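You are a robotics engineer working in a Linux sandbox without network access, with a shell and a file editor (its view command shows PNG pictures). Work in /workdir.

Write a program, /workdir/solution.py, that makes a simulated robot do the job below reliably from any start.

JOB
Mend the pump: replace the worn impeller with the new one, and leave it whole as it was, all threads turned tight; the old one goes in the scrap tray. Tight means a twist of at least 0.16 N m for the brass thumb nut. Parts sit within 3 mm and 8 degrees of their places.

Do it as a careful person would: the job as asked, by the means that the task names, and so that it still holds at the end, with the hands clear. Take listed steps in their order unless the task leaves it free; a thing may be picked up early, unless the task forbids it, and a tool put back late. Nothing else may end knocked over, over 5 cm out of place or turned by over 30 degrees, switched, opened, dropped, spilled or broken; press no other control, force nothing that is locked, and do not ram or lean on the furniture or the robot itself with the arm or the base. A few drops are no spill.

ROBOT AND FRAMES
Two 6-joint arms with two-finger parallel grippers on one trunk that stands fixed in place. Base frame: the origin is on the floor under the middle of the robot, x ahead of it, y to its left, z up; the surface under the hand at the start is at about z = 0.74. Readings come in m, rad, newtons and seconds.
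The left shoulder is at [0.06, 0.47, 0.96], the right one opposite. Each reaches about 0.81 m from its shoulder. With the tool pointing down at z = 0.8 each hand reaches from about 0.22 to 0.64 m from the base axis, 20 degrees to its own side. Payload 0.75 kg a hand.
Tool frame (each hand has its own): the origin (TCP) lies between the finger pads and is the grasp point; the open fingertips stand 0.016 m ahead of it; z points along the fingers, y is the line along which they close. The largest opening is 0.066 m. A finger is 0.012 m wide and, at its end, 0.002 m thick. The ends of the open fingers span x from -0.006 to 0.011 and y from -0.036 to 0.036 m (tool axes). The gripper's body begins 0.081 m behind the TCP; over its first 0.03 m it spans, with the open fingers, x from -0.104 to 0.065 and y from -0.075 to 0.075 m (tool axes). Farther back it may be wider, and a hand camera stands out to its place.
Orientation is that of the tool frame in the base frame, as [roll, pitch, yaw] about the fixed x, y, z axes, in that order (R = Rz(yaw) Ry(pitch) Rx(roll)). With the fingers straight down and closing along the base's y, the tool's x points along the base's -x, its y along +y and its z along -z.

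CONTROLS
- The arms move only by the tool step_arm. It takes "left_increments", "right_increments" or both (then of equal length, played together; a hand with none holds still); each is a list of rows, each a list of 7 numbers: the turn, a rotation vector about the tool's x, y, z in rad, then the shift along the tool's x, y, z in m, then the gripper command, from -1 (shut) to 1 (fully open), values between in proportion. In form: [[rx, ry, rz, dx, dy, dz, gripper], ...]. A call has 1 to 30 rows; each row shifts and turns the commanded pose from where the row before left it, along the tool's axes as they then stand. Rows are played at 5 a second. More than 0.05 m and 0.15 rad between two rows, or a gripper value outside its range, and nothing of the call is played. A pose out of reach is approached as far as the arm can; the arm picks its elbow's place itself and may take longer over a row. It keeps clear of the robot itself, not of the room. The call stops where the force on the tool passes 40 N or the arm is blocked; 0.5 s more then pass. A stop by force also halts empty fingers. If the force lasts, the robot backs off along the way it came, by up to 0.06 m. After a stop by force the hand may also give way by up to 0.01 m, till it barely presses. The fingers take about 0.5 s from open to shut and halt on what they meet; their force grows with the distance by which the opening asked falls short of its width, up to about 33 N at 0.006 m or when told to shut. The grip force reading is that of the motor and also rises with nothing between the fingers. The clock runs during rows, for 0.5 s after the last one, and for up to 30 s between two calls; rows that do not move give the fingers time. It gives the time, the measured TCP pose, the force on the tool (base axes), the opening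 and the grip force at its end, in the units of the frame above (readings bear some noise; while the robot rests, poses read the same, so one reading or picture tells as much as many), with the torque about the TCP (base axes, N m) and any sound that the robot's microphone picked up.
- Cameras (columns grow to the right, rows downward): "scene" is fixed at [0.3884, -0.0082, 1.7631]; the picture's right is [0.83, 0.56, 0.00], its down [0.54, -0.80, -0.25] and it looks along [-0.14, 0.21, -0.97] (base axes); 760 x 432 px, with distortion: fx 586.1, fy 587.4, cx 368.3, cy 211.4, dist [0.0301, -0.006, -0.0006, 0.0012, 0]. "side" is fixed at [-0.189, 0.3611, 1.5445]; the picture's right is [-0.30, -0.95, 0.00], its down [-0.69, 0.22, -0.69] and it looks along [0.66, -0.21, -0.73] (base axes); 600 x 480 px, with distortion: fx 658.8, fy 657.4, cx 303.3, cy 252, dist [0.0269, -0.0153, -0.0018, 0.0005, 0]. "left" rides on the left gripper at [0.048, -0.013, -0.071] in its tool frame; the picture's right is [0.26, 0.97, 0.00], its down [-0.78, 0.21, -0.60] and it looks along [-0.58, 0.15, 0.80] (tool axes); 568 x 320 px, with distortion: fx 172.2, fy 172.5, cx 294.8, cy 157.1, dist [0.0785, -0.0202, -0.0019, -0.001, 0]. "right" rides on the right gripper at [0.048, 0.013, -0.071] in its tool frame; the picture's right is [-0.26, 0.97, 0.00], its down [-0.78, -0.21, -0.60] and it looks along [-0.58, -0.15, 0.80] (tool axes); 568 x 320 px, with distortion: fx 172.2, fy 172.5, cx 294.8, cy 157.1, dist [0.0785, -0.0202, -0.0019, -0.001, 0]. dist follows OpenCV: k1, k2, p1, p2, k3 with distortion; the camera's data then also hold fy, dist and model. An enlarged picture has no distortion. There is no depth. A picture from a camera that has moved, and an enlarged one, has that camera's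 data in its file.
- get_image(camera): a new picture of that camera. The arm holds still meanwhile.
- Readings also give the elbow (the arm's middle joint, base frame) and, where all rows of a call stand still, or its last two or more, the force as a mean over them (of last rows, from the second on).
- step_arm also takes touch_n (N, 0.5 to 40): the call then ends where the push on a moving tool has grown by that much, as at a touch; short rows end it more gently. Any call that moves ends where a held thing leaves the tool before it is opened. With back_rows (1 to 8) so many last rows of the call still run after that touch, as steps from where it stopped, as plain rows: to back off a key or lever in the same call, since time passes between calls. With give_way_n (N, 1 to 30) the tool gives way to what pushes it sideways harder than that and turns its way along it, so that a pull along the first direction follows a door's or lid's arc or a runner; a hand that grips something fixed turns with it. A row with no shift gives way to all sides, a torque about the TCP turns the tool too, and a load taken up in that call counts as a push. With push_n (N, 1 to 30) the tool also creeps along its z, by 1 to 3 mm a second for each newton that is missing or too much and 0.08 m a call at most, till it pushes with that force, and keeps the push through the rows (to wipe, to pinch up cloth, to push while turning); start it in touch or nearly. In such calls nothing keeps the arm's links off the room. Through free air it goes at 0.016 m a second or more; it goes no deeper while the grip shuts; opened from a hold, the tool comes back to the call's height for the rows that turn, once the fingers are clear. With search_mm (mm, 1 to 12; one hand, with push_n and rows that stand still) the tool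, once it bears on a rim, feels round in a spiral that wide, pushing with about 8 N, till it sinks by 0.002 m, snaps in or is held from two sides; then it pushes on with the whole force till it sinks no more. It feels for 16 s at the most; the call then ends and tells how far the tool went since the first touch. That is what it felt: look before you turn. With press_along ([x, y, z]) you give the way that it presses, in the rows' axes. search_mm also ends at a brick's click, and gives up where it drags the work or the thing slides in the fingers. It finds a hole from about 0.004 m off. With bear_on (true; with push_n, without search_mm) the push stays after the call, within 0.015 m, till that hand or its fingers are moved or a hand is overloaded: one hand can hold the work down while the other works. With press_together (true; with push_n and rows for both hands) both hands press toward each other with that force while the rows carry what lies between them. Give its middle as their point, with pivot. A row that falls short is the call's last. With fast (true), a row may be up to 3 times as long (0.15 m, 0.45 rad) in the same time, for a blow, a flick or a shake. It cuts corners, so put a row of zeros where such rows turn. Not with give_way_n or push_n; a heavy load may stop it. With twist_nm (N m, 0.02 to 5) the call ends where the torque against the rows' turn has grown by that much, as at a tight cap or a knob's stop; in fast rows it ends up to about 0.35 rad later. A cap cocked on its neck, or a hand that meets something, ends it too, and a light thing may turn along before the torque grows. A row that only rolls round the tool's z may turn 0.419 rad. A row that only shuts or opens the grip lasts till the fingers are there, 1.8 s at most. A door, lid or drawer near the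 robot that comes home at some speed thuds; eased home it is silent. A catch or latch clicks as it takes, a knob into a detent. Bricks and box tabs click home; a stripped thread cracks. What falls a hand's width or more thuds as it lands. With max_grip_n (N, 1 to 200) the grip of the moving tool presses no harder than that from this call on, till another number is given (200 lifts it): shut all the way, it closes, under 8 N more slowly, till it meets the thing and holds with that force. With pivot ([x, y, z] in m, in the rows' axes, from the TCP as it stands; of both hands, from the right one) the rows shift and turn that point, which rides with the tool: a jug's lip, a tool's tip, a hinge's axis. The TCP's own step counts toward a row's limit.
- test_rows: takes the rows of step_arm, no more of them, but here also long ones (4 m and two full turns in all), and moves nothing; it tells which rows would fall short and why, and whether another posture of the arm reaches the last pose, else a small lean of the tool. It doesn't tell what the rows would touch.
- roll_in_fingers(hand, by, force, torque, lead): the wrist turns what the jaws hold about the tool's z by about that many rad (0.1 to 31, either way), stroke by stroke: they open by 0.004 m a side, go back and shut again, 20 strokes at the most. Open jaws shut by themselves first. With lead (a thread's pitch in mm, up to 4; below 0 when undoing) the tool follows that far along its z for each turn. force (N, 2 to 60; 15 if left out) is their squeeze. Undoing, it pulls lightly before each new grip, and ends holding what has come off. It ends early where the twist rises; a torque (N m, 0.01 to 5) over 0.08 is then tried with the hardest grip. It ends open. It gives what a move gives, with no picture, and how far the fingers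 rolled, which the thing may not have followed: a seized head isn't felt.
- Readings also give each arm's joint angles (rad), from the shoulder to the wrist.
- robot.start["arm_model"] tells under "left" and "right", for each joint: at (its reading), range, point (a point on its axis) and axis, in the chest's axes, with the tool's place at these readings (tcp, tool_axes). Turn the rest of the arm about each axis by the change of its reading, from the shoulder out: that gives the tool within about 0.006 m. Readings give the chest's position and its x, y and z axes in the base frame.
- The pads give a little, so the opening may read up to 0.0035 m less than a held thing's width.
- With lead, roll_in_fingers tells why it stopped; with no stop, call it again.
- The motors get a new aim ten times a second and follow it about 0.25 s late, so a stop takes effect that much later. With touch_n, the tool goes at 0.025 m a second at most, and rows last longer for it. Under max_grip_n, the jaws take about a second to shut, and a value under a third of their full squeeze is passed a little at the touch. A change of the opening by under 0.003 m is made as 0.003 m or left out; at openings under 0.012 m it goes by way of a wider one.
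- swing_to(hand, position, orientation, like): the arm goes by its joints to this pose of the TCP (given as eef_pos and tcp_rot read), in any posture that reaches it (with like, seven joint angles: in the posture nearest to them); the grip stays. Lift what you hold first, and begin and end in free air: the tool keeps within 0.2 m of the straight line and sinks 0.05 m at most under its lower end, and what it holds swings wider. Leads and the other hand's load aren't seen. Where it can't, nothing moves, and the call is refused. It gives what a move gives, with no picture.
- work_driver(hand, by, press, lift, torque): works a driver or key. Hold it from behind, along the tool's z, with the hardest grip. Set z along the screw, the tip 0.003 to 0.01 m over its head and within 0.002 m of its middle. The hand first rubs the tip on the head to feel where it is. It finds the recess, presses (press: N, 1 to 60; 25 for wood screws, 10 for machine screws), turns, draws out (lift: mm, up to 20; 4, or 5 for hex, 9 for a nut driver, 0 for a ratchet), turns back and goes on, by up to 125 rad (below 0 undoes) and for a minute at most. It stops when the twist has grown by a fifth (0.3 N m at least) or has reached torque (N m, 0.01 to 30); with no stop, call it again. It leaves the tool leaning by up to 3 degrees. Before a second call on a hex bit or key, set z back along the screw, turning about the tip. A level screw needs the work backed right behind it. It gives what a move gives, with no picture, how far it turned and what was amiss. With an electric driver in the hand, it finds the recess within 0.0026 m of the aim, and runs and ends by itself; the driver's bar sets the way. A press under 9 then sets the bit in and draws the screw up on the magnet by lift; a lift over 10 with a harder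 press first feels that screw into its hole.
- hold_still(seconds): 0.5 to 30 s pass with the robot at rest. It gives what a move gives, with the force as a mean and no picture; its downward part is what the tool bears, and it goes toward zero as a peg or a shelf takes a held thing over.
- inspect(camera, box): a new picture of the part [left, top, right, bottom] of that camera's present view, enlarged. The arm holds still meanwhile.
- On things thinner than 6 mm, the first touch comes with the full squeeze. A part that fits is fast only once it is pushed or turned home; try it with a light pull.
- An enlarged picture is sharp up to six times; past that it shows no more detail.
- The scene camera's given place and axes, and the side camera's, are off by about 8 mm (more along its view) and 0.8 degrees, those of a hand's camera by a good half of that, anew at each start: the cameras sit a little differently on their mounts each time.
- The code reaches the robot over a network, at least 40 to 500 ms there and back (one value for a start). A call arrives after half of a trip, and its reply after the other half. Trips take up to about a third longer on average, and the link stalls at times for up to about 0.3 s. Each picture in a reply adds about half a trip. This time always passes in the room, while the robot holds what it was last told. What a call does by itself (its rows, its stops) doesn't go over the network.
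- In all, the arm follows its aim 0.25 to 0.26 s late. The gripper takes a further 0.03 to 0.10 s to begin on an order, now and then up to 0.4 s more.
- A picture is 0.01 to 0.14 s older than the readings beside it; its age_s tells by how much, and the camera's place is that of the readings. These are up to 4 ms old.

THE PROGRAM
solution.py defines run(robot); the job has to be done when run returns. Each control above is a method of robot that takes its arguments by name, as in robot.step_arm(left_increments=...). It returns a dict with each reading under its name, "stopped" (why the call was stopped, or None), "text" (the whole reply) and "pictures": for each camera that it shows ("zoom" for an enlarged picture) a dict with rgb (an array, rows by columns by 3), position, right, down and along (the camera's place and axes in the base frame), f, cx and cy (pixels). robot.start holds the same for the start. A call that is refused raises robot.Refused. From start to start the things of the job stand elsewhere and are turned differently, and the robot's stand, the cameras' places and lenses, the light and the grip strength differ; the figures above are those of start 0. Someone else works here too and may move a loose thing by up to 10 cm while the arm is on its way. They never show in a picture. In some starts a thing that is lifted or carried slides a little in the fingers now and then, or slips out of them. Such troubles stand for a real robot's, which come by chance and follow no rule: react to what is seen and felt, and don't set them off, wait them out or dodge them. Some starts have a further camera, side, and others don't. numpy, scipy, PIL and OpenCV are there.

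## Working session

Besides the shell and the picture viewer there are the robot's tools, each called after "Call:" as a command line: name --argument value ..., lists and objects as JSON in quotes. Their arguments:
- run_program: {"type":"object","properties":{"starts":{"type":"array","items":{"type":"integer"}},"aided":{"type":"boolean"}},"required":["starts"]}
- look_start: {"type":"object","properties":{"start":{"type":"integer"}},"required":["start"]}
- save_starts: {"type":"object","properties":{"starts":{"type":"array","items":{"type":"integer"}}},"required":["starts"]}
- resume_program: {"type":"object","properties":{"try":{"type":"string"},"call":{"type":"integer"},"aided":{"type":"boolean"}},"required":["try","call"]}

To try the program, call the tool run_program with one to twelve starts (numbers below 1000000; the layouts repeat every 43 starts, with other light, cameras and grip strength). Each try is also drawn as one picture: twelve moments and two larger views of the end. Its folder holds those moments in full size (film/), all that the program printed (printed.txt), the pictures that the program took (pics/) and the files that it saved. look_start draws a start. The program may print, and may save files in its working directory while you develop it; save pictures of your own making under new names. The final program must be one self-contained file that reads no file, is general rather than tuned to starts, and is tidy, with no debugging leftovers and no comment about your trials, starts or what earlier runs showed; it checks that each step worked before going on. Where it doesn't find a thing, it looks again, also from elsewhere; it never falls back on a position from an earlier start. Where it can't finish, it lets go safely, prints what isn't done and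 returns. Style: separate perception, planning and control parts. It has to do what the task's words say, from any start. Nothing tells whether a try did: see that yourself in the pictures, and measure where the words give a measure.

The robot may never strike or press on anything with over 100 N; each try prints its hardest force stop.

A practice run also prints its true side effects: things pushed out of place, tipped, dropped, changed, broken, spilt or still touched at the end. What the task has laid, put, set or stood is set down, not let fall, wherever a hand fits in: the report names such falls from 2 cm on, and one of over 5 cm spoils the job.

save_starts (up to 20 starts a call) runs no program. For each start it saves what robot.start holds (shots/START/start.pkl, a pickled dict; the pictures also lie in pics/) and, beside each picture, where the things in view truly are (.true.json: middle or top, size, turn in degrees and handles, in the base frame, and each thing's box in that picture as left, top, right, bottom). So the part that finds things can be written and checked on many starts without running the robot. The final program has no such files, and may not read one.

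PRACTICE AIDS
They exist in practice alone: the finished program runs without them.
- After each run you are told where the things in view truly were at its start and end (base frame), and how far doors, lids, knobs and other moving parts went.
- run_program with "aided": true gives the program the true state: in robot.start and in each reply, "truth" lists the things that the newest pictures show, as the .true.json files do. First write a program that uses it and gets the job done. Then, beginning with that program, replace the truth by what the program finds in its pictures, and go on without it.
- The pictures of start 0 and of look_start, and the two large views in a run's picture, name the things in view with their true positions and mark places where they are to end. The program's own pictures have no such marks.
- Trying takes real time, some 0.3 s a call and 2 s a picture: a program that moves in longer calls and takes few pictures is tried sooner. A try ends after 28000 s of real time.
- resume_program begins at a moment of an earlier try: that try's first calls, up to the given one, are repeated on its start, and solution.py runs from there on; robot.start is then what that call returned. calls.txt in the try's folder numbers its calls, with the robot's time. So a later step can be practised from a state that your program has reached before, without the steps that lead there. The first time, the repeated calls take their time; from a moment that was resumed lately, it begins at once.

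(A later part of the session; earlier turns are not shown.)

```bash
cd /workdir; cat src/fit.py src/find.py; cat tools/fits.py
```

```text
from geom import *

# ---------------------------------------------------------------------------
# Perception: fitting the edges of a known shape to pictures
# ---------------------------------------------------------------------------


class Solid:
    """A convex body."""

    def __init__(self, corners, planes=None):
        self.corners = np.asarray(corners, float)
        self.planes = np.unique(ConvexHull(self.corners).equations.round(7), axis=0) if planes is None else planes
        self.low, self.high = self.corners.min(axis=0), self.corners.max(axis=0)

    def moved(self, pose):
        return Solid(apply(pose, self.corners), self.planes @ inverse(pose))


class Shape:
    """A rigid thing: the edges that show in a picture and the solids that hide them."""

    def __init__(self, step=1.0 * MM):
        self.step = step
        self.points = np.zeros((0, 3))
        self.tangents = np.zeros((0, 3))
        self.tags = np.zeros(0, object)
        self.rods = []
        self.solids = []

    def curve(self, points, tangents, tag=""):
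        self.points = np.vstack([self.points, points])
        self.tangents = np.vstack([self.tangents, unit(np.asarray(tangents))])
        self.tags = np.r_[self.tags, [tag] * len(points)]

    def ring(self, radius, height, centre=(0, 0), tag=""):
        angles = np.linspace(0, 2 * np.pi, max(24, int(2 * np.pi * radius / self.step)), endpoint=False)
        c, s = np.cos(angles), np.sin(angles)
        self.curve(np.c_[centre[0] + radius * c, centre[1] + radius * s, height + 0 * c], np.c_[-s, c, 0 * c], tag)

    def line(self, start, end, tag=""):
        start, end = np.asarray(start, float), np.asarray(end, float)
        count = max(6, int(length(end - start) / self.step))
        share = (np.arange(count)[:, None] + 1) / (count + 1)
        self.curve(start + share * (end - start), np.tile(end - start, (count, 1)), tag)

    def polygon(self, corners, tag=""):
        for start, end in zip(corners, np.roll(corners, -1, axis=0)):
            self.line(start, end, tag)

    def rod(self, start, end, radius, tag=""):
        """A cylinder's two outlines, which depend on where it is seen from."""
        self.rods.append((np.asarray(start, float), np.asarray(end, float), radius, tag))

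    def solid(self, corners):
        self.solids.append(Solid(corners))

    def drum(self, profile, centre=(0, 0)):
        """A convex solid of revolution, given as (radius, height) pairs."""
        angles = np.linspace(0, 2 * np.pi, 24, endpoint=False)
        self.solid([polar(r, a, h) + [centre[0], centre[1], 0] for r, h in profile for a in angles])

    def block(self, low, high):
        self.solid([[x, y, z] for x in (low[0], high[0]) for y in (low[1], high[1]) for z in (low[2], high[2])])

    def joined(self, other, pose=np.eye(4), edges=True):
        """A new shape: this one with another standing at a pose in its frame."""
        both = Shape()
        both.points, both.tangents, both.tags, both.rods = self.points, self.tangents, self.tags, list(self.rods)
        both.solids = self.solids + [solid.moved(pose) for solid in other.solids]
        if edges:
            both.points = np.vstack([self.points, apply(pose, other.points)])
            both.tangents = np.vstack([self.tangents, other.tangents @ pose[:3, :3].T])
            both.tags = np.r_[self.tags, other.tags]
            both.rods += [(apply(pose, a), apply(pose, b), r, tag) for a, b, r, tag in other.rods]
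        return both

    def edges_from(self, eye):
        """Points, tangents and tags of all edges as seen from a point, hidden or not."""
        outlines = Shape()
        for start, end, radius, tag in self.rods:
            axis = unit(end - start)
            across = (eye - start) - ((eye - start) @ axis) * axis
            if length(across) > 1.5 * radius:
                cosine = radius / length(across)
                for side in (-1, 1):
                    out = cosine * unit(across) + side * np.sqrt(1 - cosine ** 2) * np.cross(axis, unit(across))
                    outlines.line(start + radius * out, end + radius * out, tag)
        return (np.vstack([self.points, outlines.points]), np.vstack([self.tangents, outlines.tangents]),
                np.r_[self.tags, outlines.tags])

    def hides(self, eye, points, margin=-0.15 * MM):
        """Which of the points are hidden from the eye by the solids, grown by a margin."""
        hidden = np.zeros(len(points), bool)
        for solid in self.solids:
            outside = solid.planes[:, :3] @ eye + solid.planes[:, 3] - margin
            slope = (points - eye) @ solid.planes[:, :3].T
            share = -outside / np.where(np.abs(slope) < 1e-12, 1e-12, slope)
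            enter = np.where(slope < 0, share, 0).max(axis=1)
            leave = np.where(slope >= 0, share, 1).min(axis=1)
            hidden |= enter < np.minimum(leave, 1)
        return hidden

    def distance(self, points, most):
        """How far each point is from the nearest solid; near corners it is underrated."""
        distance = np.full(len(points), most)
        low, high = points.min(axis=0) - most, points.max(axis=0) + most
        for solid in self.solids:
            if np.all(solid.low < high) and np.all(solid.high > low):
                near = np.all((points > solid.low - most) & (points < solid.high + most), axis=1)
                outside = points[near] @ solid.planes[:, :3].T + solid.planes[:, 3]
                distance[near] = np.minimum(distance[near], outside.max(axis=1))
        return distance


class View:
    """One picture with its lens, and the camera's pose in whatever frame the caller works in."""

    def __init__(self, picture, pose=None):
        self.rgb = np.ascontiguousarray(picture["rgb"], np.uint8)
        self.height, self.width = self.rgb.shape[:2]
        self.focal = np.array([picture["f"], picture.get("fy", picture["f"])])
        self.centre = np.array([picture["cx"], picture["cy"]]) - 0.5
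        self.dist = np.asarray(picture.get("dist", np.zeros(5)), float)
        axes = np.column_stack([picture["right"], picture["down"], picture["along"]])
        self.given_pose = pose_of(picture["position"], Rotation.from_matrix(axes).as_matrix())
        self.pose = self.given_pose if pose is None else pose
        self.blinds = []
        self.lab = cv2.cvtColor(self.rgb.astype(np.float32) / 255, cv2.COLOR_RGB2Lab)
        self.smooth = cv2.GaussianBlur(self.lab, (0, 0), 0.8)

    def project(self, points):
        """Pixels of points given in the view's working frame; far off the picture if behind the lens."""
        local = apply(inverse(self.pose), points)
        flat = local[..., :2] / np.maximum(local[..., 2:], 1e-4)
        if self.dist.any():
            k1, k2, p1, p2 = self.dist[:4]
            x, y = flat[..., 0], flat[..., 1]
            r2 = np.minimum(x * x + y * y, 3.5)
            gain = 1 + k1 * r2 + k2 * r2 * r2
            flat = np.stack([x * gain + 2 * p1 * x * y + p2 * (r2 + 2 * x * x),
                             y * gain + p1 * (r2 + 2 * y * y) + 2 * p2 * x * y], axis=-1)
        return flat * self.focal + self.centre

    def rays(self, pixels):
        flat = (np.asarray(pixels, float).reshape(-1, 2) - self.centre) / self.focal
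        if self.dist.any():
            flat = cv2.undistortPoints(flat[:, None], np.eye(3), self.dist)[:, 0]
        return unit(np.c_[flat, np.ones(len(flat))]) @ self.pose[:3, :3].T

    def on_level(self, pixels, height):
        """Where the rays through these pixels meet a horizontal plane."""
        rays, eye = self.rays(pixels), self.pose[:3, 3]
        return eye + rays * ((height - eye[2]) / np.minimum(rays[:, 2], -1e-6))[:, None]

    def inside(self, pixels, border=0):
        return np.all((pixels >= border) & (pixels <= [self.width - 1 - border, self.height - 1 - border]), axis=-1)

    def shows(self, points):
        """Which points lie in the picture and not behind one of its blinds: (shape, pose, margin)."""
        shown = self.inside(self.project(points), 3)
        for shape, pose, margin in self.blinds:
            into = inverse(pose)
            shown[shown] = ~shape.hides(apply(into, self.pose[:3, 3]), apply(into, points[shown]), margin)
        return shown

    def pick(self, image, points):
        """An image's values at the pixels nearest to where points show."""
        columns, rows = np.rint(np.clip(self.project(points), 0, [self.width - 1, self.height - 1])).astype(int).T
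        return image[rows, columns]

    def sample(self, image, pixels):
        pixels = np.asarray(pixels, np.float32)
        return cv2.remap(image, pixels[..., 0], pixels[..., 1], cv2.INTER_LINEAR, borderMode=cv2.BORDER_REPLICATE)


class EdgeSearch:
    """The visible edge points of a shape in one view, each with the picture's edges found across it."""

    CANDIDATES = 4

    def __init__(self, view, shape, pose, reach):
        self.view = view
        eye = apply(inverse(pose), view.pose[:3, 3])
        points, tangents, tags = shape.edges_from(eye)
        pixels = view.project(apply(pose, points))
        keep = view.shows(apply(pose, points))
        keep[keep] = ~shape.hides(eye, points[keep])
        self.points, self.tags, self.pixels = points[keep], tags[keep], pixels[keep]
        along = unit(view.project(apply(pose, self.points + 1e-4 * tangents[keep])) - self.pixels)
        self.normals = along[:, ::-1] * [-1, 1]
        self.offsets = self.strengths = np.zeros((0, self.CANDIDATES))
        if len(self.points):
            self.find_edges(along, int(np.ceil(reach)) + 2)

    def find_edges(self, along, reach):
        steps = np.arange(-reach, reach + 1.0)
        lines = self.pixels[:, None] + steps[None, :, None] * self.normals[:, None]
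        profile = np.mean([self.view.sample(self.view.smooth, lines + side * along[:, None])
                           for side in (-1.5, 0, 1.5)], axis=0)
        slope = np.linalg.norm(profile[:, 2:] - profile[:, :-2], axis=2) / 2
        slope /= 0.5 + np.minimum(profile[:, 1:-1, 0], 60) / 100
        before, middle, after = slope[:, :-2], slope[:, 1:-1], slope[:, 2:]
        peaks = np.where((middle >= before) & (middle > after), middle, 0)
        fine = steps[2:-2] + 0.5 * (before - after) / np.minimum(before - 2 * middle + after, -1e-6)
        best = np.argsort(-peaks, axis=1)[:, :self.CANDIDATES]
        peaks = np.take_along_axis(peaks, best, axis=1)
        self.offsets = np.take_along_axis(fine, best, axis=1)
        self.strengths = peaks ** 4 / (peaks ** 4 + 0.9 ** 4) * (0.6 + 0.4 * peaks / (peaks + 3))

    def travel(self, pose):
        """How far each point lies across its edge at this pose, in pixels from where the search was made."""
        return np.sum((self.view.project(apply(pose, self.points)) - self.pixels) * self.normals, axis=1)

    def match(self, pose, spread):
        """For each point the miss to the edges near it and how much that counts."""
        misses = self.offsets - self.travel(pose)[:, None]
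        weights = self.strengths * np.exp(-0.5 * np.minimum((misses / spread) ** 2, 50))
        total = weights.sum(axis=1)
        return (weights * misses).sum(axis=1) / (total + 1e-9), total / (total + 0.15), weights.max(axis=1)

    def jacobian(self, pose):
        here = self.travel(pose)
        return np.column_stack([(self.travel(nudged(pose, 1e-6 * step)) - here) / 1e-6 for step in np.eye(6)])


class Fit:
    """A shape's pose as found in pictures; support is the share of its visible edges that were seen."""

    def __init__(self, pose, information, searches):
        self.pose, self.information, self.searches = pose, information, searches
        self.hits = np.concatenate([s.match(pose, 1.5)[2] for s in searches])
        self.tags = np.concatenate([s.tags for s in searches])
        self.count = len(self.hits)
        self.support = float(self.hits.sum() / max(self.count, 1))

    def support_of(self, *tags):
        hits = self.hits[np.isin(self.tags, tags)]
        return float(hits.mean()) if len(hits) > 5 else np.nan


def fit_shape(views, shape, guess, doubt, reach):
    """Pull a shape (or one for each view) onto the views' edges. doubt: the guess's standard error as a twist."""
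    shapes = shape if isinstance(shape, list) else [shape] * len(views)
    stiffness = np.diag(1 / np.asarray(doubt, float) ** 2)
    pose, information = guess, stiffness
    spread = max(reach / 2, 1.0)
    while True:
        searches = [EdgeSearch(view, seen, pose, 2 * spread + 2) for view, seen in zip(views, shapes)]
        jacobians = [search.jacobian(pose) for search in searches]
        for _ in range(6):
            information, pull = stiffness.copy(), stiffness @ twist_between(pose, guess)
            for search, jacobian in zip(searches, jacobians):
                miss, weight, _ = search.match(pose, spread)
                weighted = jacobian.T * (weight / (4 * spread ** 2))
                information += weighted @ jacobian
                pull += weighted @ miss
            pose = nudged(pose, np.linalg.solve(information, pull))
        if spread <= 1.0:
            return Fit(pose, information, searches)
        spread = max(spread / 1.7, 1.0)
from parts import *

# ---------------------------------------------------------------------------
# Perception: finding a shape whose place is only roughly known
# ---------------------------------------------------------------------------


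class EdgeMap:
    """For each of eight directions, how near each pixel lies to an edge that faces that way."""

    WAYS = 8

    def __init__(self, view, slack):
        self.view = view
        across = cv2.Sobel(view.smooth, cv2.CV_32F, 1, 0, scale=1 / 8)
        downward = cv2.Sobel(view.smooth, cv2.CV_32F, 0, 1, scale=1 / 8)
        xx, xy, yy = [(a * b).sum(axis=2) for a, b in ((across, across), (across, downward), (downward, downward))]
        facing = 0.5 * np.arctan2(2 * xy, xx - yy)
        slope = np.sqrt(xx + yy) / (0.5 + np.minimum(view.smooth[..., 0], 60) / 100)
        strength = slope ** 3 / (slope ** 3 + 1.3 ** 3)
        size = 2 * int(round(slack)) + 1
        layers = []
        for way in range(self.WAYS):
            layer = strength * np.cos(facing - np.pi * way / self.WAYS) ** 8
            layer = cv2.dilate(layer.astype(np.float32), cv2.getStructuringElement(cv2.MORPH_ELLIPSE, (size, size)))
            layers.append(cv2.GaussianBlur(layer, (0, 0), 0.4 + slack / 2))
        layers = np.array(layers)
        self.layers = layers - 0.5 * np.roll(layers, self.WAYS // 2, axis=0)

    def scores(self, shape, pose, shifts, near, count=160):
        """How well the shape's edges are met with the shape at this pose plus each of the shifts."""
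        view = self.view
        eye = apply(inverse(pose), view.pose[:3, 3])
        points, tangents, _ = shape.edges_from(eye)
        seen = ~shape.hides(eye, points)
        points, tangents = apply(pose, points[seen]), tangents[seen] @ pose[:3, :3].T
        if near:
            seen = view.shows(points)
            points, tangents = points[seen], tangents[seen]
        total = np.zeros(len(shifts))
        chosen = np.unique(np.linspace(0, len(points) - 1, min(count, len(points))).astype(int))
        for point, tangent in zip(points[chosen], tangents[chosen]):
            along = view.project(point + 1e-4 * tangent) - view.project(point)
            way = int(round(np.arctan2(along[0], -along[1]) / np.pi * self.WAYS)) % self.WAYS
            pixels = view.project(point + shifts)
            inside = view.inside(pixels)
            columns, rows = np.rint(pixels[inside]).astype(int).T
            total[inside] += self.layers[way, rows, columns]
        return total / max(len(chosen), 1)


def level_grid(reach, step):
    """Horizontal shifts that cover a disc."""
    line = np.arange(-reach, reach + step / 2, step)
    shifts = np.array([(x, y, 0) for x in line for y in line])
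    return shifts[np.linalg.norm(shifts, axis=1) <= reach + 1e-9]


def pixel_size(view, point):
    return max(apply(inverse(view.pose), point)[2], 0.05) / view.focal[0]


def search(view, shape, guesses, shifts, step, keep=1):
    """The best places for a shape, best first: any of the guessed poses, moved by shifts that lie a step apart."""
    if len(shifts) == 0:
        return []
    edges = EdgeMap(view, 0.5 * step / pixel_size(view, guesses[0][:3, 3]))
    scores = np.array([edges.scores(shape, guess, shifts, near=np.abs(shifts).max() < 0.05) for guess in guesses])
    top, found = scores.max(axis=0), []
    while len(found) < keep and top.max() > -1:
        at = top.argmax()
        found.append(shifted(guesses[scores[:, at].argmax()], shifts[at]))
        top[np.linalg.norm(shifts - shifts[at], axis=1) < 25 * MM] = -1
    return found
"""fits.py RUN cols scale idx.. : draw logged fits to tmp/v.png"""
import sys,glob,pickle,cv2,numpy as np
run=glob.glob('/workdir/runs/*'+sys.argv[1])[-1]; L=pickle.load(open(run+'/log.pkl','rb'))['log']; cols=int(sys.argv[2]); sc=float(sys.argv[3]); ims=[]
for k in sys.argv[4:]:
    raw=k.endswith('r'); e=L[int(k.rstrip('r'))]; im=cv2.imdecode(e['jpg'],1)[:,:,::-1].copy(); im=cv2.resize(im,None,fx=sc,fy=sc,interpolation=cv2.INTER_AREA if sc<1 else cv2.INTER_CUBIC)
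    if not raw:
        for p,h in zip(e['px'],e['hit']):
            x,y=(p+.5)*sc-.5; cv2.circle(im,(int(x*16),int(y*16)),12,(0,255,0) if h>.3 else (0,0,255),-1,cv2.LINE_AA,4)
    cv2.putText(im,'%s %s %.2f'%(k,e['tag'],e['support']),(4,14),0,.5,(255,255,0),1); ims.append(im)
H=max(i.shape[0] for i in ims); W=max(i.shape[1] for i in ims); rows=-(-len(ims)//cols); out=np.zeros((rows*H,cols*W,3),np.uint8)
for k,i in enumerate(ims): out[k//cols*H:k//cols*H+i.shape[0],k%cols*W:k%cols*W+i.shape[1]]=i
cv2.imwrite('/workdir/tmp/v.png',out)
```

```bash
cd /workdir; python tools/fits.py 026_start13 3 0.8 165 165r 181 205 227 227r; cp tmp/v.png tmp/v1.png; python tools/lg.py 026_start4 800 880 -v | grep -v "^ *\. " | cut -c1-200 | head -60
```

```text
   fit 121 cover sup 0.57 n 672  [378.4 -2.0 866.9 y-2 t1.2] moved [-0.3 -0.  -0.1 -0.3  0.2 -1.6]
   fit 122 cover sup 0.57 n 672  [378.5 -2.0 866.9 y-2 t1.2] moved [-0.5  0.4  1.3 -0.4  0.2 -1.6]
   fit 123 pump sup 0.74 n 165  [379.0 -1.4 843.8 y1 t0.1] moved [-0.1  0.  -0.2 -0.  -0.1 -0.2]
   fit 124 cover sup 0.58 n 672  [379.2 -0.6 864.2 y1 t0.4] moved [-0.  -0.1  0.  -0.1 -0.   0.2]
   fit 125 cover sup 0.58 n 672  [379.2 -0.6 864.2 y1 t0.4] moved [-0.  -0.1  0.  -0.1 -0.   0.2]
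   fit 126 pump sup 0.79 n 145  [378.8 -1.4 843.7 y1 t0.0] moved [-0.2  0.1 -0.3 -0.  -0.  -0.1]
   fit 127 cover sup 0.57 n 672  [379.4 -0.6 865.2 y0 t0.1] moved [-0.1 -0.  -0.  -0.   0.1 -0.5]
   fit 128 cover sup 0.57 n 672  [379.4 -0.6 865.2 y0 t0.1] moved [-0.1 -0.  -0.  -0.   0.1 -0.5]
   fit 129 pump sup 0.77 n 154  [378.8 -1.2 843.9 y1 t0.1] moved [-0.3  0.3 -0.1 -0.  -0.1 -0.1]
   > lower left [378.8 -1.2 843.9 y1 t0.1] #830
   < lower 0.01985
   fit 130 cover sup 0.57 n 672  [379.2 -0.4 865.6 y1 t0.6] moved [ 0.1 -0.2  0.1 -0.3 -0.2  0.6]
   fit 131 cover sup 0.57 n 672  [379.2 -0.4 865.6 y1 t0.6] moved [ 0.1 -0.2  0.1 -0.3 -0.2  0.6]
   fit 132 pump sup 0.79 n 144  [378.9 -1.5 843.9 y1 t0.0] moved [-0.2 -0.  -0.1 -0.  -0.  -0.1]
   fit 133 cover sup 0.57 n 671  [379.6 -1.0 864.4 y0 t0.7] moved [ 0.  -0.1  0.  -0.1 -0.  -0.1]
   fit 134 cover sup 0.57 n 671  [379.6 -1.0 864.4 y0 t0.7] moved [ 0.  -0.1  0.  -0.1 -0.  -0.1]
   fit 135 pump sup 0.76 n 158  [378.7 -1.4 843.6 y1 t0.1] moved [-0.4  0.1 -0.4 -0.  -0.1 -0.1]
   fit 136 cover sup 0.58 n 671  [380.2 -0.5 865.3 y1 t0.4] moved [-0.1  0.  -0.1  0.2  0.1 -0.1]
   fit 137 cover sup 0.58 n 671  [380.2 -0.5 865.3 y1 t0.4] moved [-0.1  0.  -0.1  0.2  0.1 -0.1]
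   fit 138 pump sup 0.77 n 167  [378.7 -1.3 843.8 y1 t0.1] moved [-0.4  0.2 -0.2 -0.  -0.1 -0.1]
   > lower left [378.7 -1.3 843.8 y1 t0.1] #866
   < lower 0.01981
```

View /workdir/tmp/v1.png

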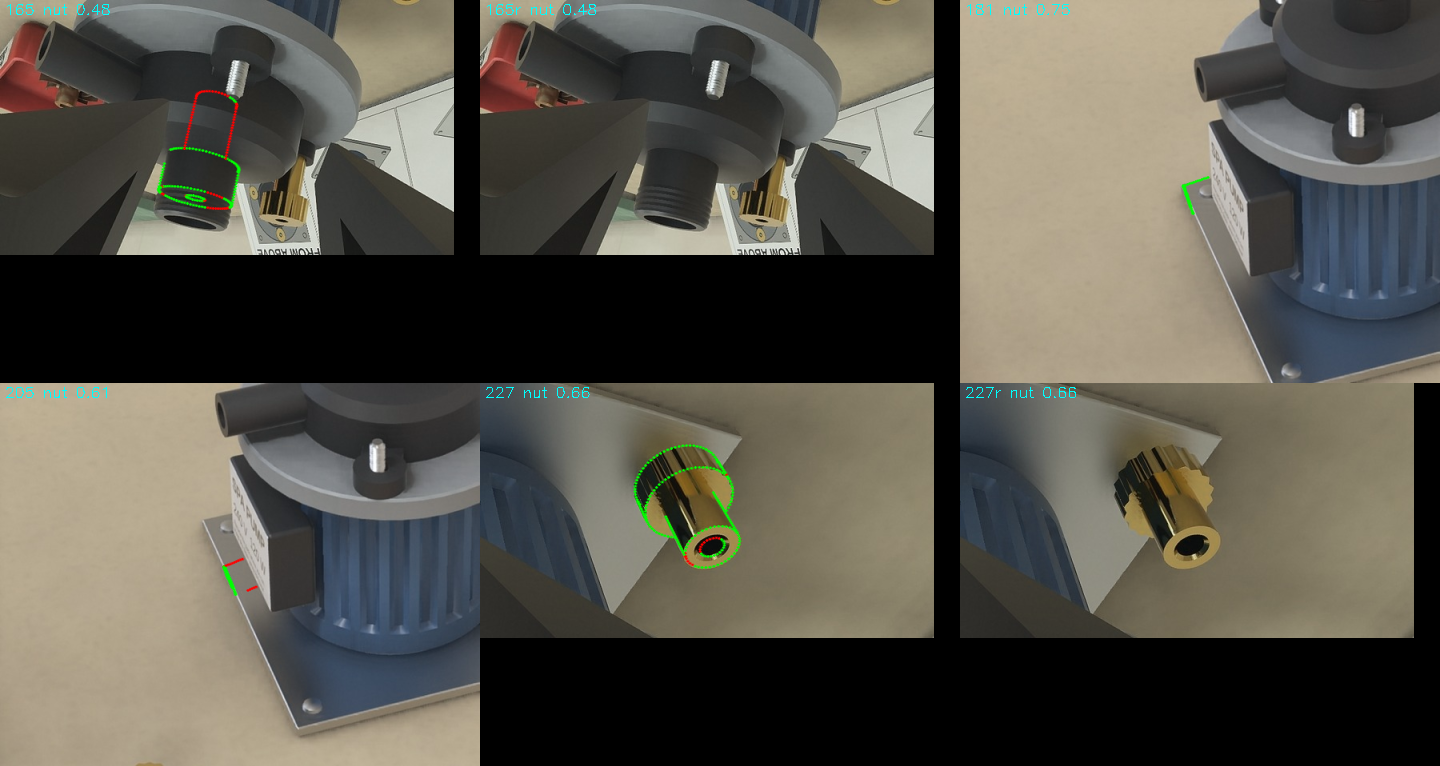

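```bash
cd /workdir; python tools/lg.py 026_start4 745 800 -t | grep -v "^ *\. " | cut -c1-200 | head -70; python tools/fits.py 026_start4 3 0.8 117 121 121r 152 153 158
```

```text
   truth new impeller (0.378, 0.001, 0.882) 89.0 1
   truth new impeller (0.379, 0.001, 0.883) 90.0 1
   truth new impeller (0.38, -0.001, 0.888) 90.0 1
   truth new impeller (0.379, -0.001, 0.886) 89.0 1
   truth new impeller (0.379, 0.0, 0.885) 90.0 0
   truth new impeller (0.38, -0.001, 0.883) 90.0 1
   truth new impeller (0.379, 0.0, 0.882) 89.0 0
   truth new impeller (0.379, 0.0, 0.884) 89.0 0
   truth new impeller (0.38, 0.0, 0.884) 89.0 0
   truth new impeller (0.379, 0.0, 0.884) 89.0 1
   fit 111 imp sup 0.69 n 442 bore 0.86 [378.9 -1.9 870.0 y0 t0.8] moved [ 0.   0.  -0.1  0.1  0.1  0.1]
   fit 112 imp sup 0.69 n 442 bore 0.86 [378.9 -1.9 870.0 y0 t0.8] moved [ 0.   0.  -0.1  0.1  0.1  0.1]
   fit 113 pump sup 0.80 n 596  [379.0 -1.9 844.2 y1 t0.1] moved [-0.1 -0.4  0.2 -0.1 -0.  -0. ]
   > lower left [379.0 -1.9 847.2 y1 t0.1] #758
    truth new impeller (0.38, -0.001, 0.882) 89.0 0
    truth new impeller (0.379, 0.0, 0.88) 90.0 0
    truth new impeller (0.38, -0.001, 0.88) 90.0 1
    truth new impeller (0.379, 0.0, 0.874) 90.0 0
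    truth new impeller (0.379, 0.0, 0.871) 89.0 0
    truth new impeller (0.379, 0.0, 0.869) 90.0 0
    truth new impeller (0.379, 0.0, 0.867) 90.0 0
    truth new impeller (0.379, 0.0, 0.865) 89.0 0
    truth new impeller (0.379, 0.0, 0.863) 90.0 0
    truth new impeller (0.379, 0.0, 0.862) 90.0 0
    truth new impeller (0.379, 0.0, 0.861) 89.0 0
    truth new impeller (0.379, 0.0, 0.861) 90.0 0
   < lower -0.0003499
   > release  left new impeller #771
    > locate  left new impeller 0.006 #774
     fit 114 imp sup 0.77 n 627 bore 0.85 [379.0 -2.0 847.5 y1 t0.2] moved [-0.3  0.4  0.5 -0.2 -0.1  0.6]
STEP 10 fit the cover #775
> bring  cover #775
 > carry  cover False #775
 < carry Carry(0.7859 left [-0.1 0.2 57.7 y-60 t160.0] 0.0315 True None)
 > pick  cover Carry(0.7859 left [-0.1 0.2 57.7 y-60 t160.0] 0.0315 True None) #775
  > travel  left [484.8 276.9 841.6 y-14 t160.0] #776
  > locate  left cover 0.018 3.142 #778
   fit 115 cover sup 0.74 n 703  [484.9 277.0 739.1 y46 t0.1] moved [-0.1  0.2  0.1 -0.   0.1 -0. ]
  > come_down  left cover [-0.1 0.2 57.7 y-60 t160.0] #779
   > locate  left cover #784
    fit 116 cover sup 0.76 n 682  [484.9 277.0 739.1 y46 t0.3] moved [-0.  -0.1  0.  -0.   0.2 -0. ]
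  truth black pump cov (0.485, 0.275, 0.778) -44.0 0
  truth black pump cov (0.485, 0.272, 0.804) -45.0 0
  fit 117 cover sup 0.77 n 680  [485.1 275.0 774.7 y46 t0.5] moved [ 0.3  0.1  0.1 -0.2  0.1  0.1]
  fit 118 cover sup 0.77 n 680  [485.1 275.0 774.7 y46 t0.5] moved [ 0.3  0.1  0.1 -0.2  0.1  0.1]
 < pick True 5s
 > deliver  Carry(0.7859 left [-0.1 0.2 57.7 y-60 t160.0] 0.0315 True None) #789
  > landing  left  #789
  < landing [379.1 -1.5 844.0 y1 t0.0]
  > slide_on  left [379.1 -1.5 844.0 y1 t0.0] #789
   > travel  left [378.2 -0.5 945.3 y-59 t160.2] #789
    truth black pump cov (0.462, 0.158, 0.911) -63.0 1
    truth black pump cov (0.372, 0.001, 0.91) -90.0 1
   fit 119 cover sup 0.73 n 680  [376.9 -0.4 882.1 y1 t0.9] moved [-0.1  0.  -0.1 -0.1  0.1  0.1]
   fit 120 cover sup 0.73 n 680  [376.9 -0.4 882.1 y1 t0.9] moved [-0.1  0.  -0.1 -0.1  0.1  0.1]
   truth black pump cov (0.377, 0.001, 0.897) -90.0 0
   truth black pump cov (0.375, 0.0, 0.893) -90.0 0
   truth black pump cov (0.372, 0.001, 0.893) -90.0 1
   truth black pump cov (0.374, 0.001, 0.894) -90.0 1
   truth black pump cov (0.374, -0.001, 0.895) -90.0 1
   truth black pump cov (0.375, 0.001, 0.894) -90.0 0
   truth black pump cov (0.376, -0.001, 0.895) -90.0 1
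   truth black pump cov (0.373, 0.0, 0.895) -90.0 1
```

View /workdir/tmp/v.png

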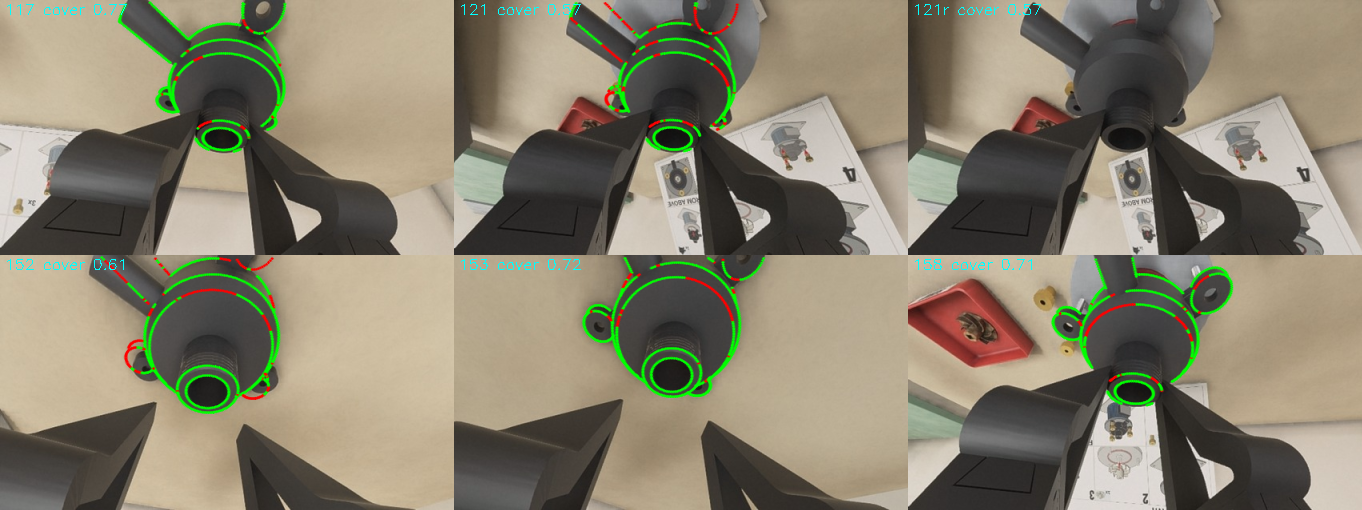

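```bash
cd /workdir; cat src/parts.py
```

```text
from fit import *

# ---------------------------------------------------------------------------
# Perception: the parts. Each stands on its own origin with z up; the pump's
# origin is the middle of its flange's top face, with the spout toward -x.
# ---------------------------------------------------------------------------

FLANGE_HEIGHT = 104 * MM
STUDS = [polar(52 * MM, angle * DEG) for angle in (0, 115, -115)]
EAR_HEIGHT = 8 * MM
NUT_HEIGHT = 33 * MM
COVER_HEIGHT = 56 * MM
IMPELLER_HEIGHT = 28 * MM
SHOULDER_HEIGHT = 3 * MM
SHAFT_HEIGHT = 24 * MM
STUD_HEIGHT = 20 * MM
FULL_OPENING = 66 * MM


def mm(*values):
    return np.array(values, float) * MM


def rectangle(x, y, height):
    return mm((x, y, height), (-x, y, height), (-x, -y, height), (x, -y, height))


def nut_shape():
    nut = Shape()
    nut.ring(11.6 * MM, NUT_HEIGHT, tag="head")
    nut.ring(3 * MM, NUT_HEIGHT, tag="bore")
    nut.ring(11.6 * MM, 21.1 * MM, tag="neck")
    nut.ring(6.7 * MM, 0, tag="foot")
    nut.ring(3 * MM, 0, tag="bore")
    nut.rod(mm(0, 0, 0), mm(0, 0, 21), 6.7 * MM, "shank")
    nut.rod(mm(0, 0, 21), mm(0, 0, 33), 11.65 * MM, "head")
    nut.drum(mm((11.6, 21.1), (11.6, 33)))
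    nut.drum(mm((6.7, 0), (6.7, 22)))
    return nut


def cover_shape():
    cover = Shape()
    dome = mm((39.9, 0), (39.95, 19.9), (36, 26), (16, 29))
    for radius, height in dome[:3]:
        cover.ring(radius, height, tag="dome")
    cover.drum(dome)
    cover.ring(11.3 * MM, COVER_HEIGHT, tag="inlet")
    cover.ring(16.1 * MM, 55 * MM, tag="inlet")
    cover.drum(mm((16.1, 20), (16.1, 55), (15, 56)))
    for stud in STUDS:
        cover.ring(10.4 * MM, EAR_HEIGHT, stud, "ear")
        cover.ring(10.4 * MM, 0, stud, "ear")
        cover.drum(mm((10.4, 0), (10.4, 8)), stud)
        cover.solid(mm(*itertools.product((36, 48), (-7, 7), (0, 8))) @ rot_z(heading_of(stud)).T)
    angles = np.linspace(0, 2 * np.pi, 48, endpoint=False)
    mouth = mm(*[(-72, 8.65 * np.cos(a), 12.2 + 8.65 * np.sin(a)) for a in angles])
    cover.curve(mouth, np.roll(mouth, 1, axis=0) - np.roll(mouth, -1, axis=0), "spout")
    cover.rod(mm(-41, 0, 12.2), mm(-72, 0, 12.2), 8.65 * MM, "spout")
    cover.solid(np.vstack([mouth[::2], mouth[::2] * [0, 1, 1]]))
    return cover


def body_shape():
    body = Shape()
    body.ring(62.9 * MM, -1.1 * MM, tag="flange")
    body.ring(62.9 * MM, -10.2 * MM, tag="flange")
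    body.drum(mm((62, 0), (62.9, -1.1), (62.9, -10.2)))
    body.drum(mm((48, -10), (48, -100)))
    body.block(mm(-62.5, -27.5, -72), mm(0, 27.5, -34))
    body.polygon(rectangle(64.8, 69.8, -99.5), "plate")
    body.block(mm(-64.8, -69.8, -104), mm(64.8, 69.8, -99.5))
    return body


def impeller_shape():
    impeller = Shape()
    impeller.ring(28 * MM, 0, tag="disc")
    impeller.ring(28 * MM, 2.6 * MM, tag="disc")
    impeller.drum(mm((28, 0), (28, 2.6)))
    impeller.ring(9.5 * MM, 26.7 * MM, tag="hub")
    impeller.ring(8.6 * MM, IMPELLER_HEIGHT, tag="hub")
    impeller.rod(mm(0, 0, 12), mm(0, 0, 26), 9.5 * MM, "hub")
    impeller.drum(mm((9.5, 0), (9.5, 26.7), (8.6, 28)))
    impeller.polygon(rectangle(4.25, 4.25, 28), "bore")
    for vane in range(8):
        middle = np.array([polar((12.3 + 15 * share) * MM, (45 * vane + 0.8 + 41.5 * share) * DEG, 11.75 * MM)
                           for share in np.linspace(0, 1, 16)])
        along = unit(np.gradient(middle, axis=0))
        for side in (-1, 1):
            impeller.curve(middle + side * 0.8 * MM * np.cross(UP, along), along, "vane")
    return impeller


def seat_shape():
    """What the cover hides of the flange: the O-ring and the studs."""
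    seat = Shape()
    seat.ring(34.5 * MM, 1.2 * MM, tag="ring")
    seat.ring(31.2 * MM, 1.8 * MM, tag="ring")
    for stud in STUDS:
        seat.rod(stud, stud + mm(0, 0, 19), 3 * MM, "stud")
        seat.ring(2.6 * MM, STUD_HEIGHT, stud, "stud")
        seat.drum(mm((2.9, 0), (2.9, 19), (2.5, 19.9)), stud)
    return seat


def shaft_shape():
    shaft = Shape()
    shaft.ring(9.05 * MM, SHOULDER_HEIGHT, tag="shoulder")
    shaft.drum(mm((9.05, 0), (9.05, 3)))
    foot, neck, tip = rectangle(4, 4, 3), rectangle(4, 4, 21), rectangle(2.65, 2.65, 24)
    shaft.polygon(neck, "shaft")
    shaft.polygon(tip, "shaft")
    for corners in zip(foot, neck, tip):
        shaft.line(*corners[:2], "shaft")
        shaft.line(*corners[1:], "shaft")
    shaft.solid(np.vstack([foot, neck, tip]))
    return shaft


def tray_shape():
    tray = Shape(2 * MM)
    for inset, height in ((0, 35), (3, 35), (3, 4), (0, 0)):
        for side in (-1, 1):
            tray.line(mm(side * (60 - inset), -65, height), mm(side * (60 - inset), 65, height))
            tray.line(mm(-50, side * (75 - inset), height), mm(50, side * (75 - inset), height))
    tray.block(mm(-60, -75, 0), mm(60, 75, 4))
    for side in (-1, 1):
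        tray.block(mm(side * 57, -75, 0), mm(side * 60, 75, 35))
        tray.block(mm(-60, side * 72, 0), mm(60, side * 75, 35))
    return tray


def leaflet_shape():
    """A sheet that leans back by 60 degrees, facing -x."""
    def on_sheet(*places):
        return mm(*[(-96.5 + rise * np.cos(60 * DEG), y, rise * np.sin(60 * DEG)) for y, rise in places])

    leaflet = Shape(5 * MM)
    sheet = on_sheet((210, 1), (-210, 1), (-210, 304), (210, 304))
    leaflet.polygon(sheet)
    leaflet.polygon(on_sheet((-82, 18), (-190, 18), (-190, 119), (-82, 119)))
    leaflet.solid(np.vstack([sheet, mm((97, 210, 0), (97, -210, 0), (97, 210, 263), (97, -210, 263))]))
    return leaflet


def finger_shape(opening):
    """Both fingers in the tool's frame."""
    fingers = Shape()
    for side in (-1, 1):
        def at(*corners):
            return (mm(*corners) + [0, opening / 2, 0]) * [1, side, 1]
        tip_near, tip_far, heel, back_tip, back = at((8.3, 0, 15.8), (-1.23, 0, 15.8), (-10.36, 2.45, -10),
                                                     (8.82, 2.76, 14), (14.76, 15.19, -15))
        fingers.line(tip_near, tip_far, "tip")
        fingers.line(tip_far, heel, "tip")
        fingers.line(back_tip, back, "tip")
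        fingers.solid(at((8.4, 0, 15.8), (-1.23, 0, 15.8), (8.4, 1.9, 15.8), (-1.23, 1.9, 15.8),
                         (19.4, 5, -37.5), (19.4, 24.8, -37.5), (-20, 5, -37.5), (-20, 24.8, -37.5)))
        fingers.solid(at(*[(x, y, z) for y in (5.5, 32) for x, z in
                           ((19, -36), (27, -40), (32.5, -48), (32.5, -56), (26, -62), (-27, -62), (-20, -36))]))
    return fingers


NUT, COVER, IMPELLER = nut_shape(), cover_shape(), impeller_shape()
BODY, SEAT, SHAFT = body_shape(), seat_shape(), shaft_shape()
TRAY, LEAFLET = tray_shape(), leaflet_shape()
```

```bash
cd /workdir; python tools/lg.py 026_start4 790 822 -t -v | cut -c1-170 | head -80; cat tools/lg.py
```

```text
    . l #791 n37 [376.5 -0.2 939.6 y-59 t161.1] s0.531 F [-6  8 -1] Tt -0.01 w 30.1
   fit 119 cover sup 0.73 n 680  [376.9 -0.4 882.1 y1 t0.9] moved [-0.1  0.  -0.1 -0.1  0.1  0.1]
   fit 120 cover sup 0.73 n 680  [376.9 -0.4 882.1 y1 t0.9] moved [-0.1  0.  -0.1 -0.1  0.1  0.1]
   truth black pump cov (0.377, 0.001, 0.897) -90.0 0
   . l #793 n4 [381.2 0.1 925.7 y-59 t160.5] s0.528 F [ 2 -4  5] Tt 0.04 w 30.1
   truth black pump cov (0.375, 0.0, 0.893) -90.0 0
   . l #794 n3 [379.1 -0.7 922.6 y-60 t160.4] s0.526 F [ 3 -4  4] Tt 0.01 w 30.1
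   truth black pump cov (0.372, 0.001, 0.893) -90.0 1
   . l #795 n3 [376.8 -0.2 921.9 y-60 t161.1] s0.526 F [ 6 -9 -5] Tt -0.08 w 30.1
   truth black pump cov (0.374, 0.001, 0.894) -90.0 1
   . l #796 n3 [378.2 0.0 922.7 y-60 t160.7] s0.526 F [ 10 -14  -2] Tt 0.06 w 30.1
   . l #797 n3 [378.3 0.1 923.1 y-59 t160.7] s0.526 F [ 6 -8 -4] Tt -0.03 w 30.1
   truth black pump cov (0.374, -0.001, 0.895) -90.0 1
   . l #798 n3 [378.4 -1.4 924.2 y-60 t160.1] s0.526 F [ 2 -5 -6] Tt 0.01 w 30.1
   truth black pump cov (0.375, 0.001, 0.894) -90.0 0
   . l #799 n3 [378.9 0.7 923.0 y-59 t160.4] s0.525 F [ 12 -19  -2] Tt -0.03 w 30.1
   truth black pump cov (0.376, -0.001, 0.895) -90.0 1
   . l #800 n3 [379.7 -1.4 923.9 y-59 t159.7] s0.525 F [ 11 -17  -2] Tt -0.05 w 30.1
   truth black pump cov (0.373, 0.0, 0.895) -90.0 1
   . l #801 n3 [376.9 -0.8 924.0 y-60 t160.3] s0.525 F [ 3 -5 -6] Tt -0.02 w 30.1
   truth black pump cov (0.376, 0.0, 0.894) -90.0 0
   . l #802 n3 [379.8 -0.3 922.8 y-59 t160.0] s0.525 F [-4  6  0] Tt -0.00 w 30.1
   truth black pump cov (0.373, 0.0, 0.894) -90.0 1
   . l #803 n3 [377.5 -0.1 922.5 y-60 t160.4] s0.525 F [ 5 -7 -6] Tt -0.03 w 30.1
   truth black pump cov (0.374, 0.001, 0.894) -90.0 1
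   . l #804 n3 [378.0 0.4 923.0 y-60 t160.4] s0.525 F [ 0  0 -7] Tt 0.03 w 30.1
   truth black pump cov (0.375, -0.001, 0.896) -90.0 1
   . l #805 n3 [379.1 -1.3 924.5 y-59 t159.8] s0.525 F [  9 -13  -3] Tt -0.11 w 30.1
   truth black pump cov (0.373, 0.0, 0.895) -90.0 1
   . l #806 n3 [378.0 -0.7 924.3 y-59 t160.1] s0.525 F [ 2 -3  4] Tt 0.02 w 30.1
   truth black pump cov (0.373, 0.0, 0.894) -90.0 1
   . l #807 n3 [377.6 -0.1 922.7 y-60 t160.3] s0.524 F [ 2 -4  5] Tt 0.00 w 30.1
   truth black pump cov (0.374, 0.0, 0.892) -90.0 1
   . l #808 n3 [378.7 -0.5 920.5 y-60 t160.1] s0.524 F [-4  5  1] Tt -0.01 w 30.1
   truth black pump cov (0.374, 0.0, 0.895) -84.0 1
   . l #809 n3 [377.9 -0.4 924.3 y-60 t160.0] s0.524 F [ 5 -7 -7] Tt -0.04 w 29.2
   . l #810 n2 [378.1 -0.3 924.5 y-60 t160.0] s0.524 F [ 3 -4 -1] Tt -0.01 w 29.2
   fit 121 cover sup 0.57 n 672  [378.4 -2.0 866.9 y-2 t1.2] moved [-0.3 -0.  -0.1 -0.3  0.2 -1.6]
   fit 122 cover sup 0.57 n 672  [378.5 -2.0 866.9 y-2 t1.2] moved [-0.5  0.4  1.3 -0.4  0.2 -1.6]
   fit 123 pump sup 0.74 n 165  [379.0 -1.4 843.8 y1 t0.1] moved [-0.1  0.  -0.2 -0.  -0.1 -0.2]
   truth black pump cov (0.374, -0.002, 0.895) -83.0 1
   . l #813 n3 [377.4 -2.4 924.2 y-58 t159.7] s0.524 F [ 0 -1  3] Tt -0.04 w 29.2
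   truth black pump cov (0.374, 0.0, 0.892) -82.0 1
   . l #814 n3 [377.7 0.1 921.6 y-57 t160.4] s0.524 F [-3  6  1] Tt 0.02 w 29.2
   truth black pump cov (0.372, 0.0, 0.893) -82.0 0
   . l #815 n3 [376.4 -0.7 922.0 y-58 t160.5] s0.524 F [-2  2  2] Tt -0.00 w 29.2
   truth black pump cov (0.373, 0.0, 0.893) -83.0 1
   . l #816 n3 [377.2 -0.6 922.1 y-59 t160.5] s0.524 F [-8 13 -3] Tt 0.05 w 29.2
   truth black pump cov (0.375, 0.0, 0.893) -82.0 1
   . l #817 n3 [378.4 -0.4 922.6 y-58 t160.4] s0.525 F [-10  15  -4] Tt 0.01 w 29.2
   truth black pump cov (0.376, -0.002, 0.894) -82.0 1
   . l #818 n3 [379.3 -2.0 923.3 y-58 t159.9] s0.525 F [-1  1  1] Tt -0.06 w 29.2
   truth black pump cov (0.373, 0.001, 0.893) -82.0 1
   . l #819 n3 [376.4 -0.0 922.2 y-58 t160.8] s0.525 F [-6  9 -2] Tt 0.02 w 29.2
   truth black pump cov (0.375, -0.001, 0.894) -82.0 1
   . l #820 n3 [378.8 -1.0 922.9 y-58 t160.2] s0.525 F [-5  7  0] Tt 0.04 w 29.2
   truth black pump cov (0.374, 0.0, 0.893) -82.0 1
   . l #821 n3 [378.3 -0.7 922.6 y-58 t160.4] s0.525 F [-5  6 -2] Tt -0.06 w 29.2
   . l #822 n2 [377.9 -0.2 921.9 y-58 t160.5] s0.525 F [  7 -11   1] Tt 0.04 w 29.2
   truth black pump cov (0.374, 0.0, 0.892) -82.0 1
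   fit 124 cover sup 0.58 n 672  [379.2 -0.6 864.2 y1 t0.4] moved [-0.  -0.1  0.  -0.1 -0.   0.2]
   fit 125 cover sup 0.58 n 672  [379.2 -0.6 864.2 y1 t0.4] moved [-0.  -0.1  0.  -0.1 -0.   0.2]
   fit 126 pump sup 0.79 n 145  [378.8 -1.4 843.7 y1 t0.0] moved [-0.2  0.1 -0.3 -0.  -0.  -0.1]
   truth black pump cov (0.374, 0.0, 0.893) -82.0 1
"""lg.py RUN [from_call [to_call]] [-v] [-d depth]: filtered view of a run's log"""
import sys,re,glob
args=[a for a in sys.argv[1:] if not a.startswith('-')]; v='-v' in sys.argv
depth=[int(a[2:]) for a in sys.argv if a.startswith('-d')]; depth=depth[0] if depth else 99
run=glob.glob('/workdir/runs/*'+args[0])[-1]; lo=int(args[1]) if len(args)>1 else 0; hi=int(args[2]) if len(args)>2 else 10**9
call=0; known={}
for l in open(run+'/log.txt'):
    l=l.rstrip(); s=l.lstrip(); d=len(l)-len(s)
    m=re.search(r'#(\d+)',l)
    if m: call=int(m.group(1))
    if s.startswith('truth'):
        m=re.match(r'truth (.*) \((.*), (.*), (.*)\) (\S+) (\S+)',s); p=[float(m.group(k)) for k in (2,3,4)]+[float(m.group(6)) if m.group(6)!='None' else 0]
        old=known.setdefault(m.group(1),[])
        if any(max(abs(a-b) for a,b in zip(p[:3],q))<0.0075 and abs(p[3]-q[3])<4 for q in old[-6:]) and '-t' not in sys.argv: continue
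        old.append(p)
    if s.startswith('Traceback'): break
    if not lo<=call<=hi: continue
    if s.startswith('. ') and not v and 'STOP' not in s: continue
    if 'swing_open' in s and not v and '!!' not in s: continue
    if d>depth and not (s.startswith('!!') or 'SOUND' in s or 'STOP' in s): continue
    print(l[:175])
```

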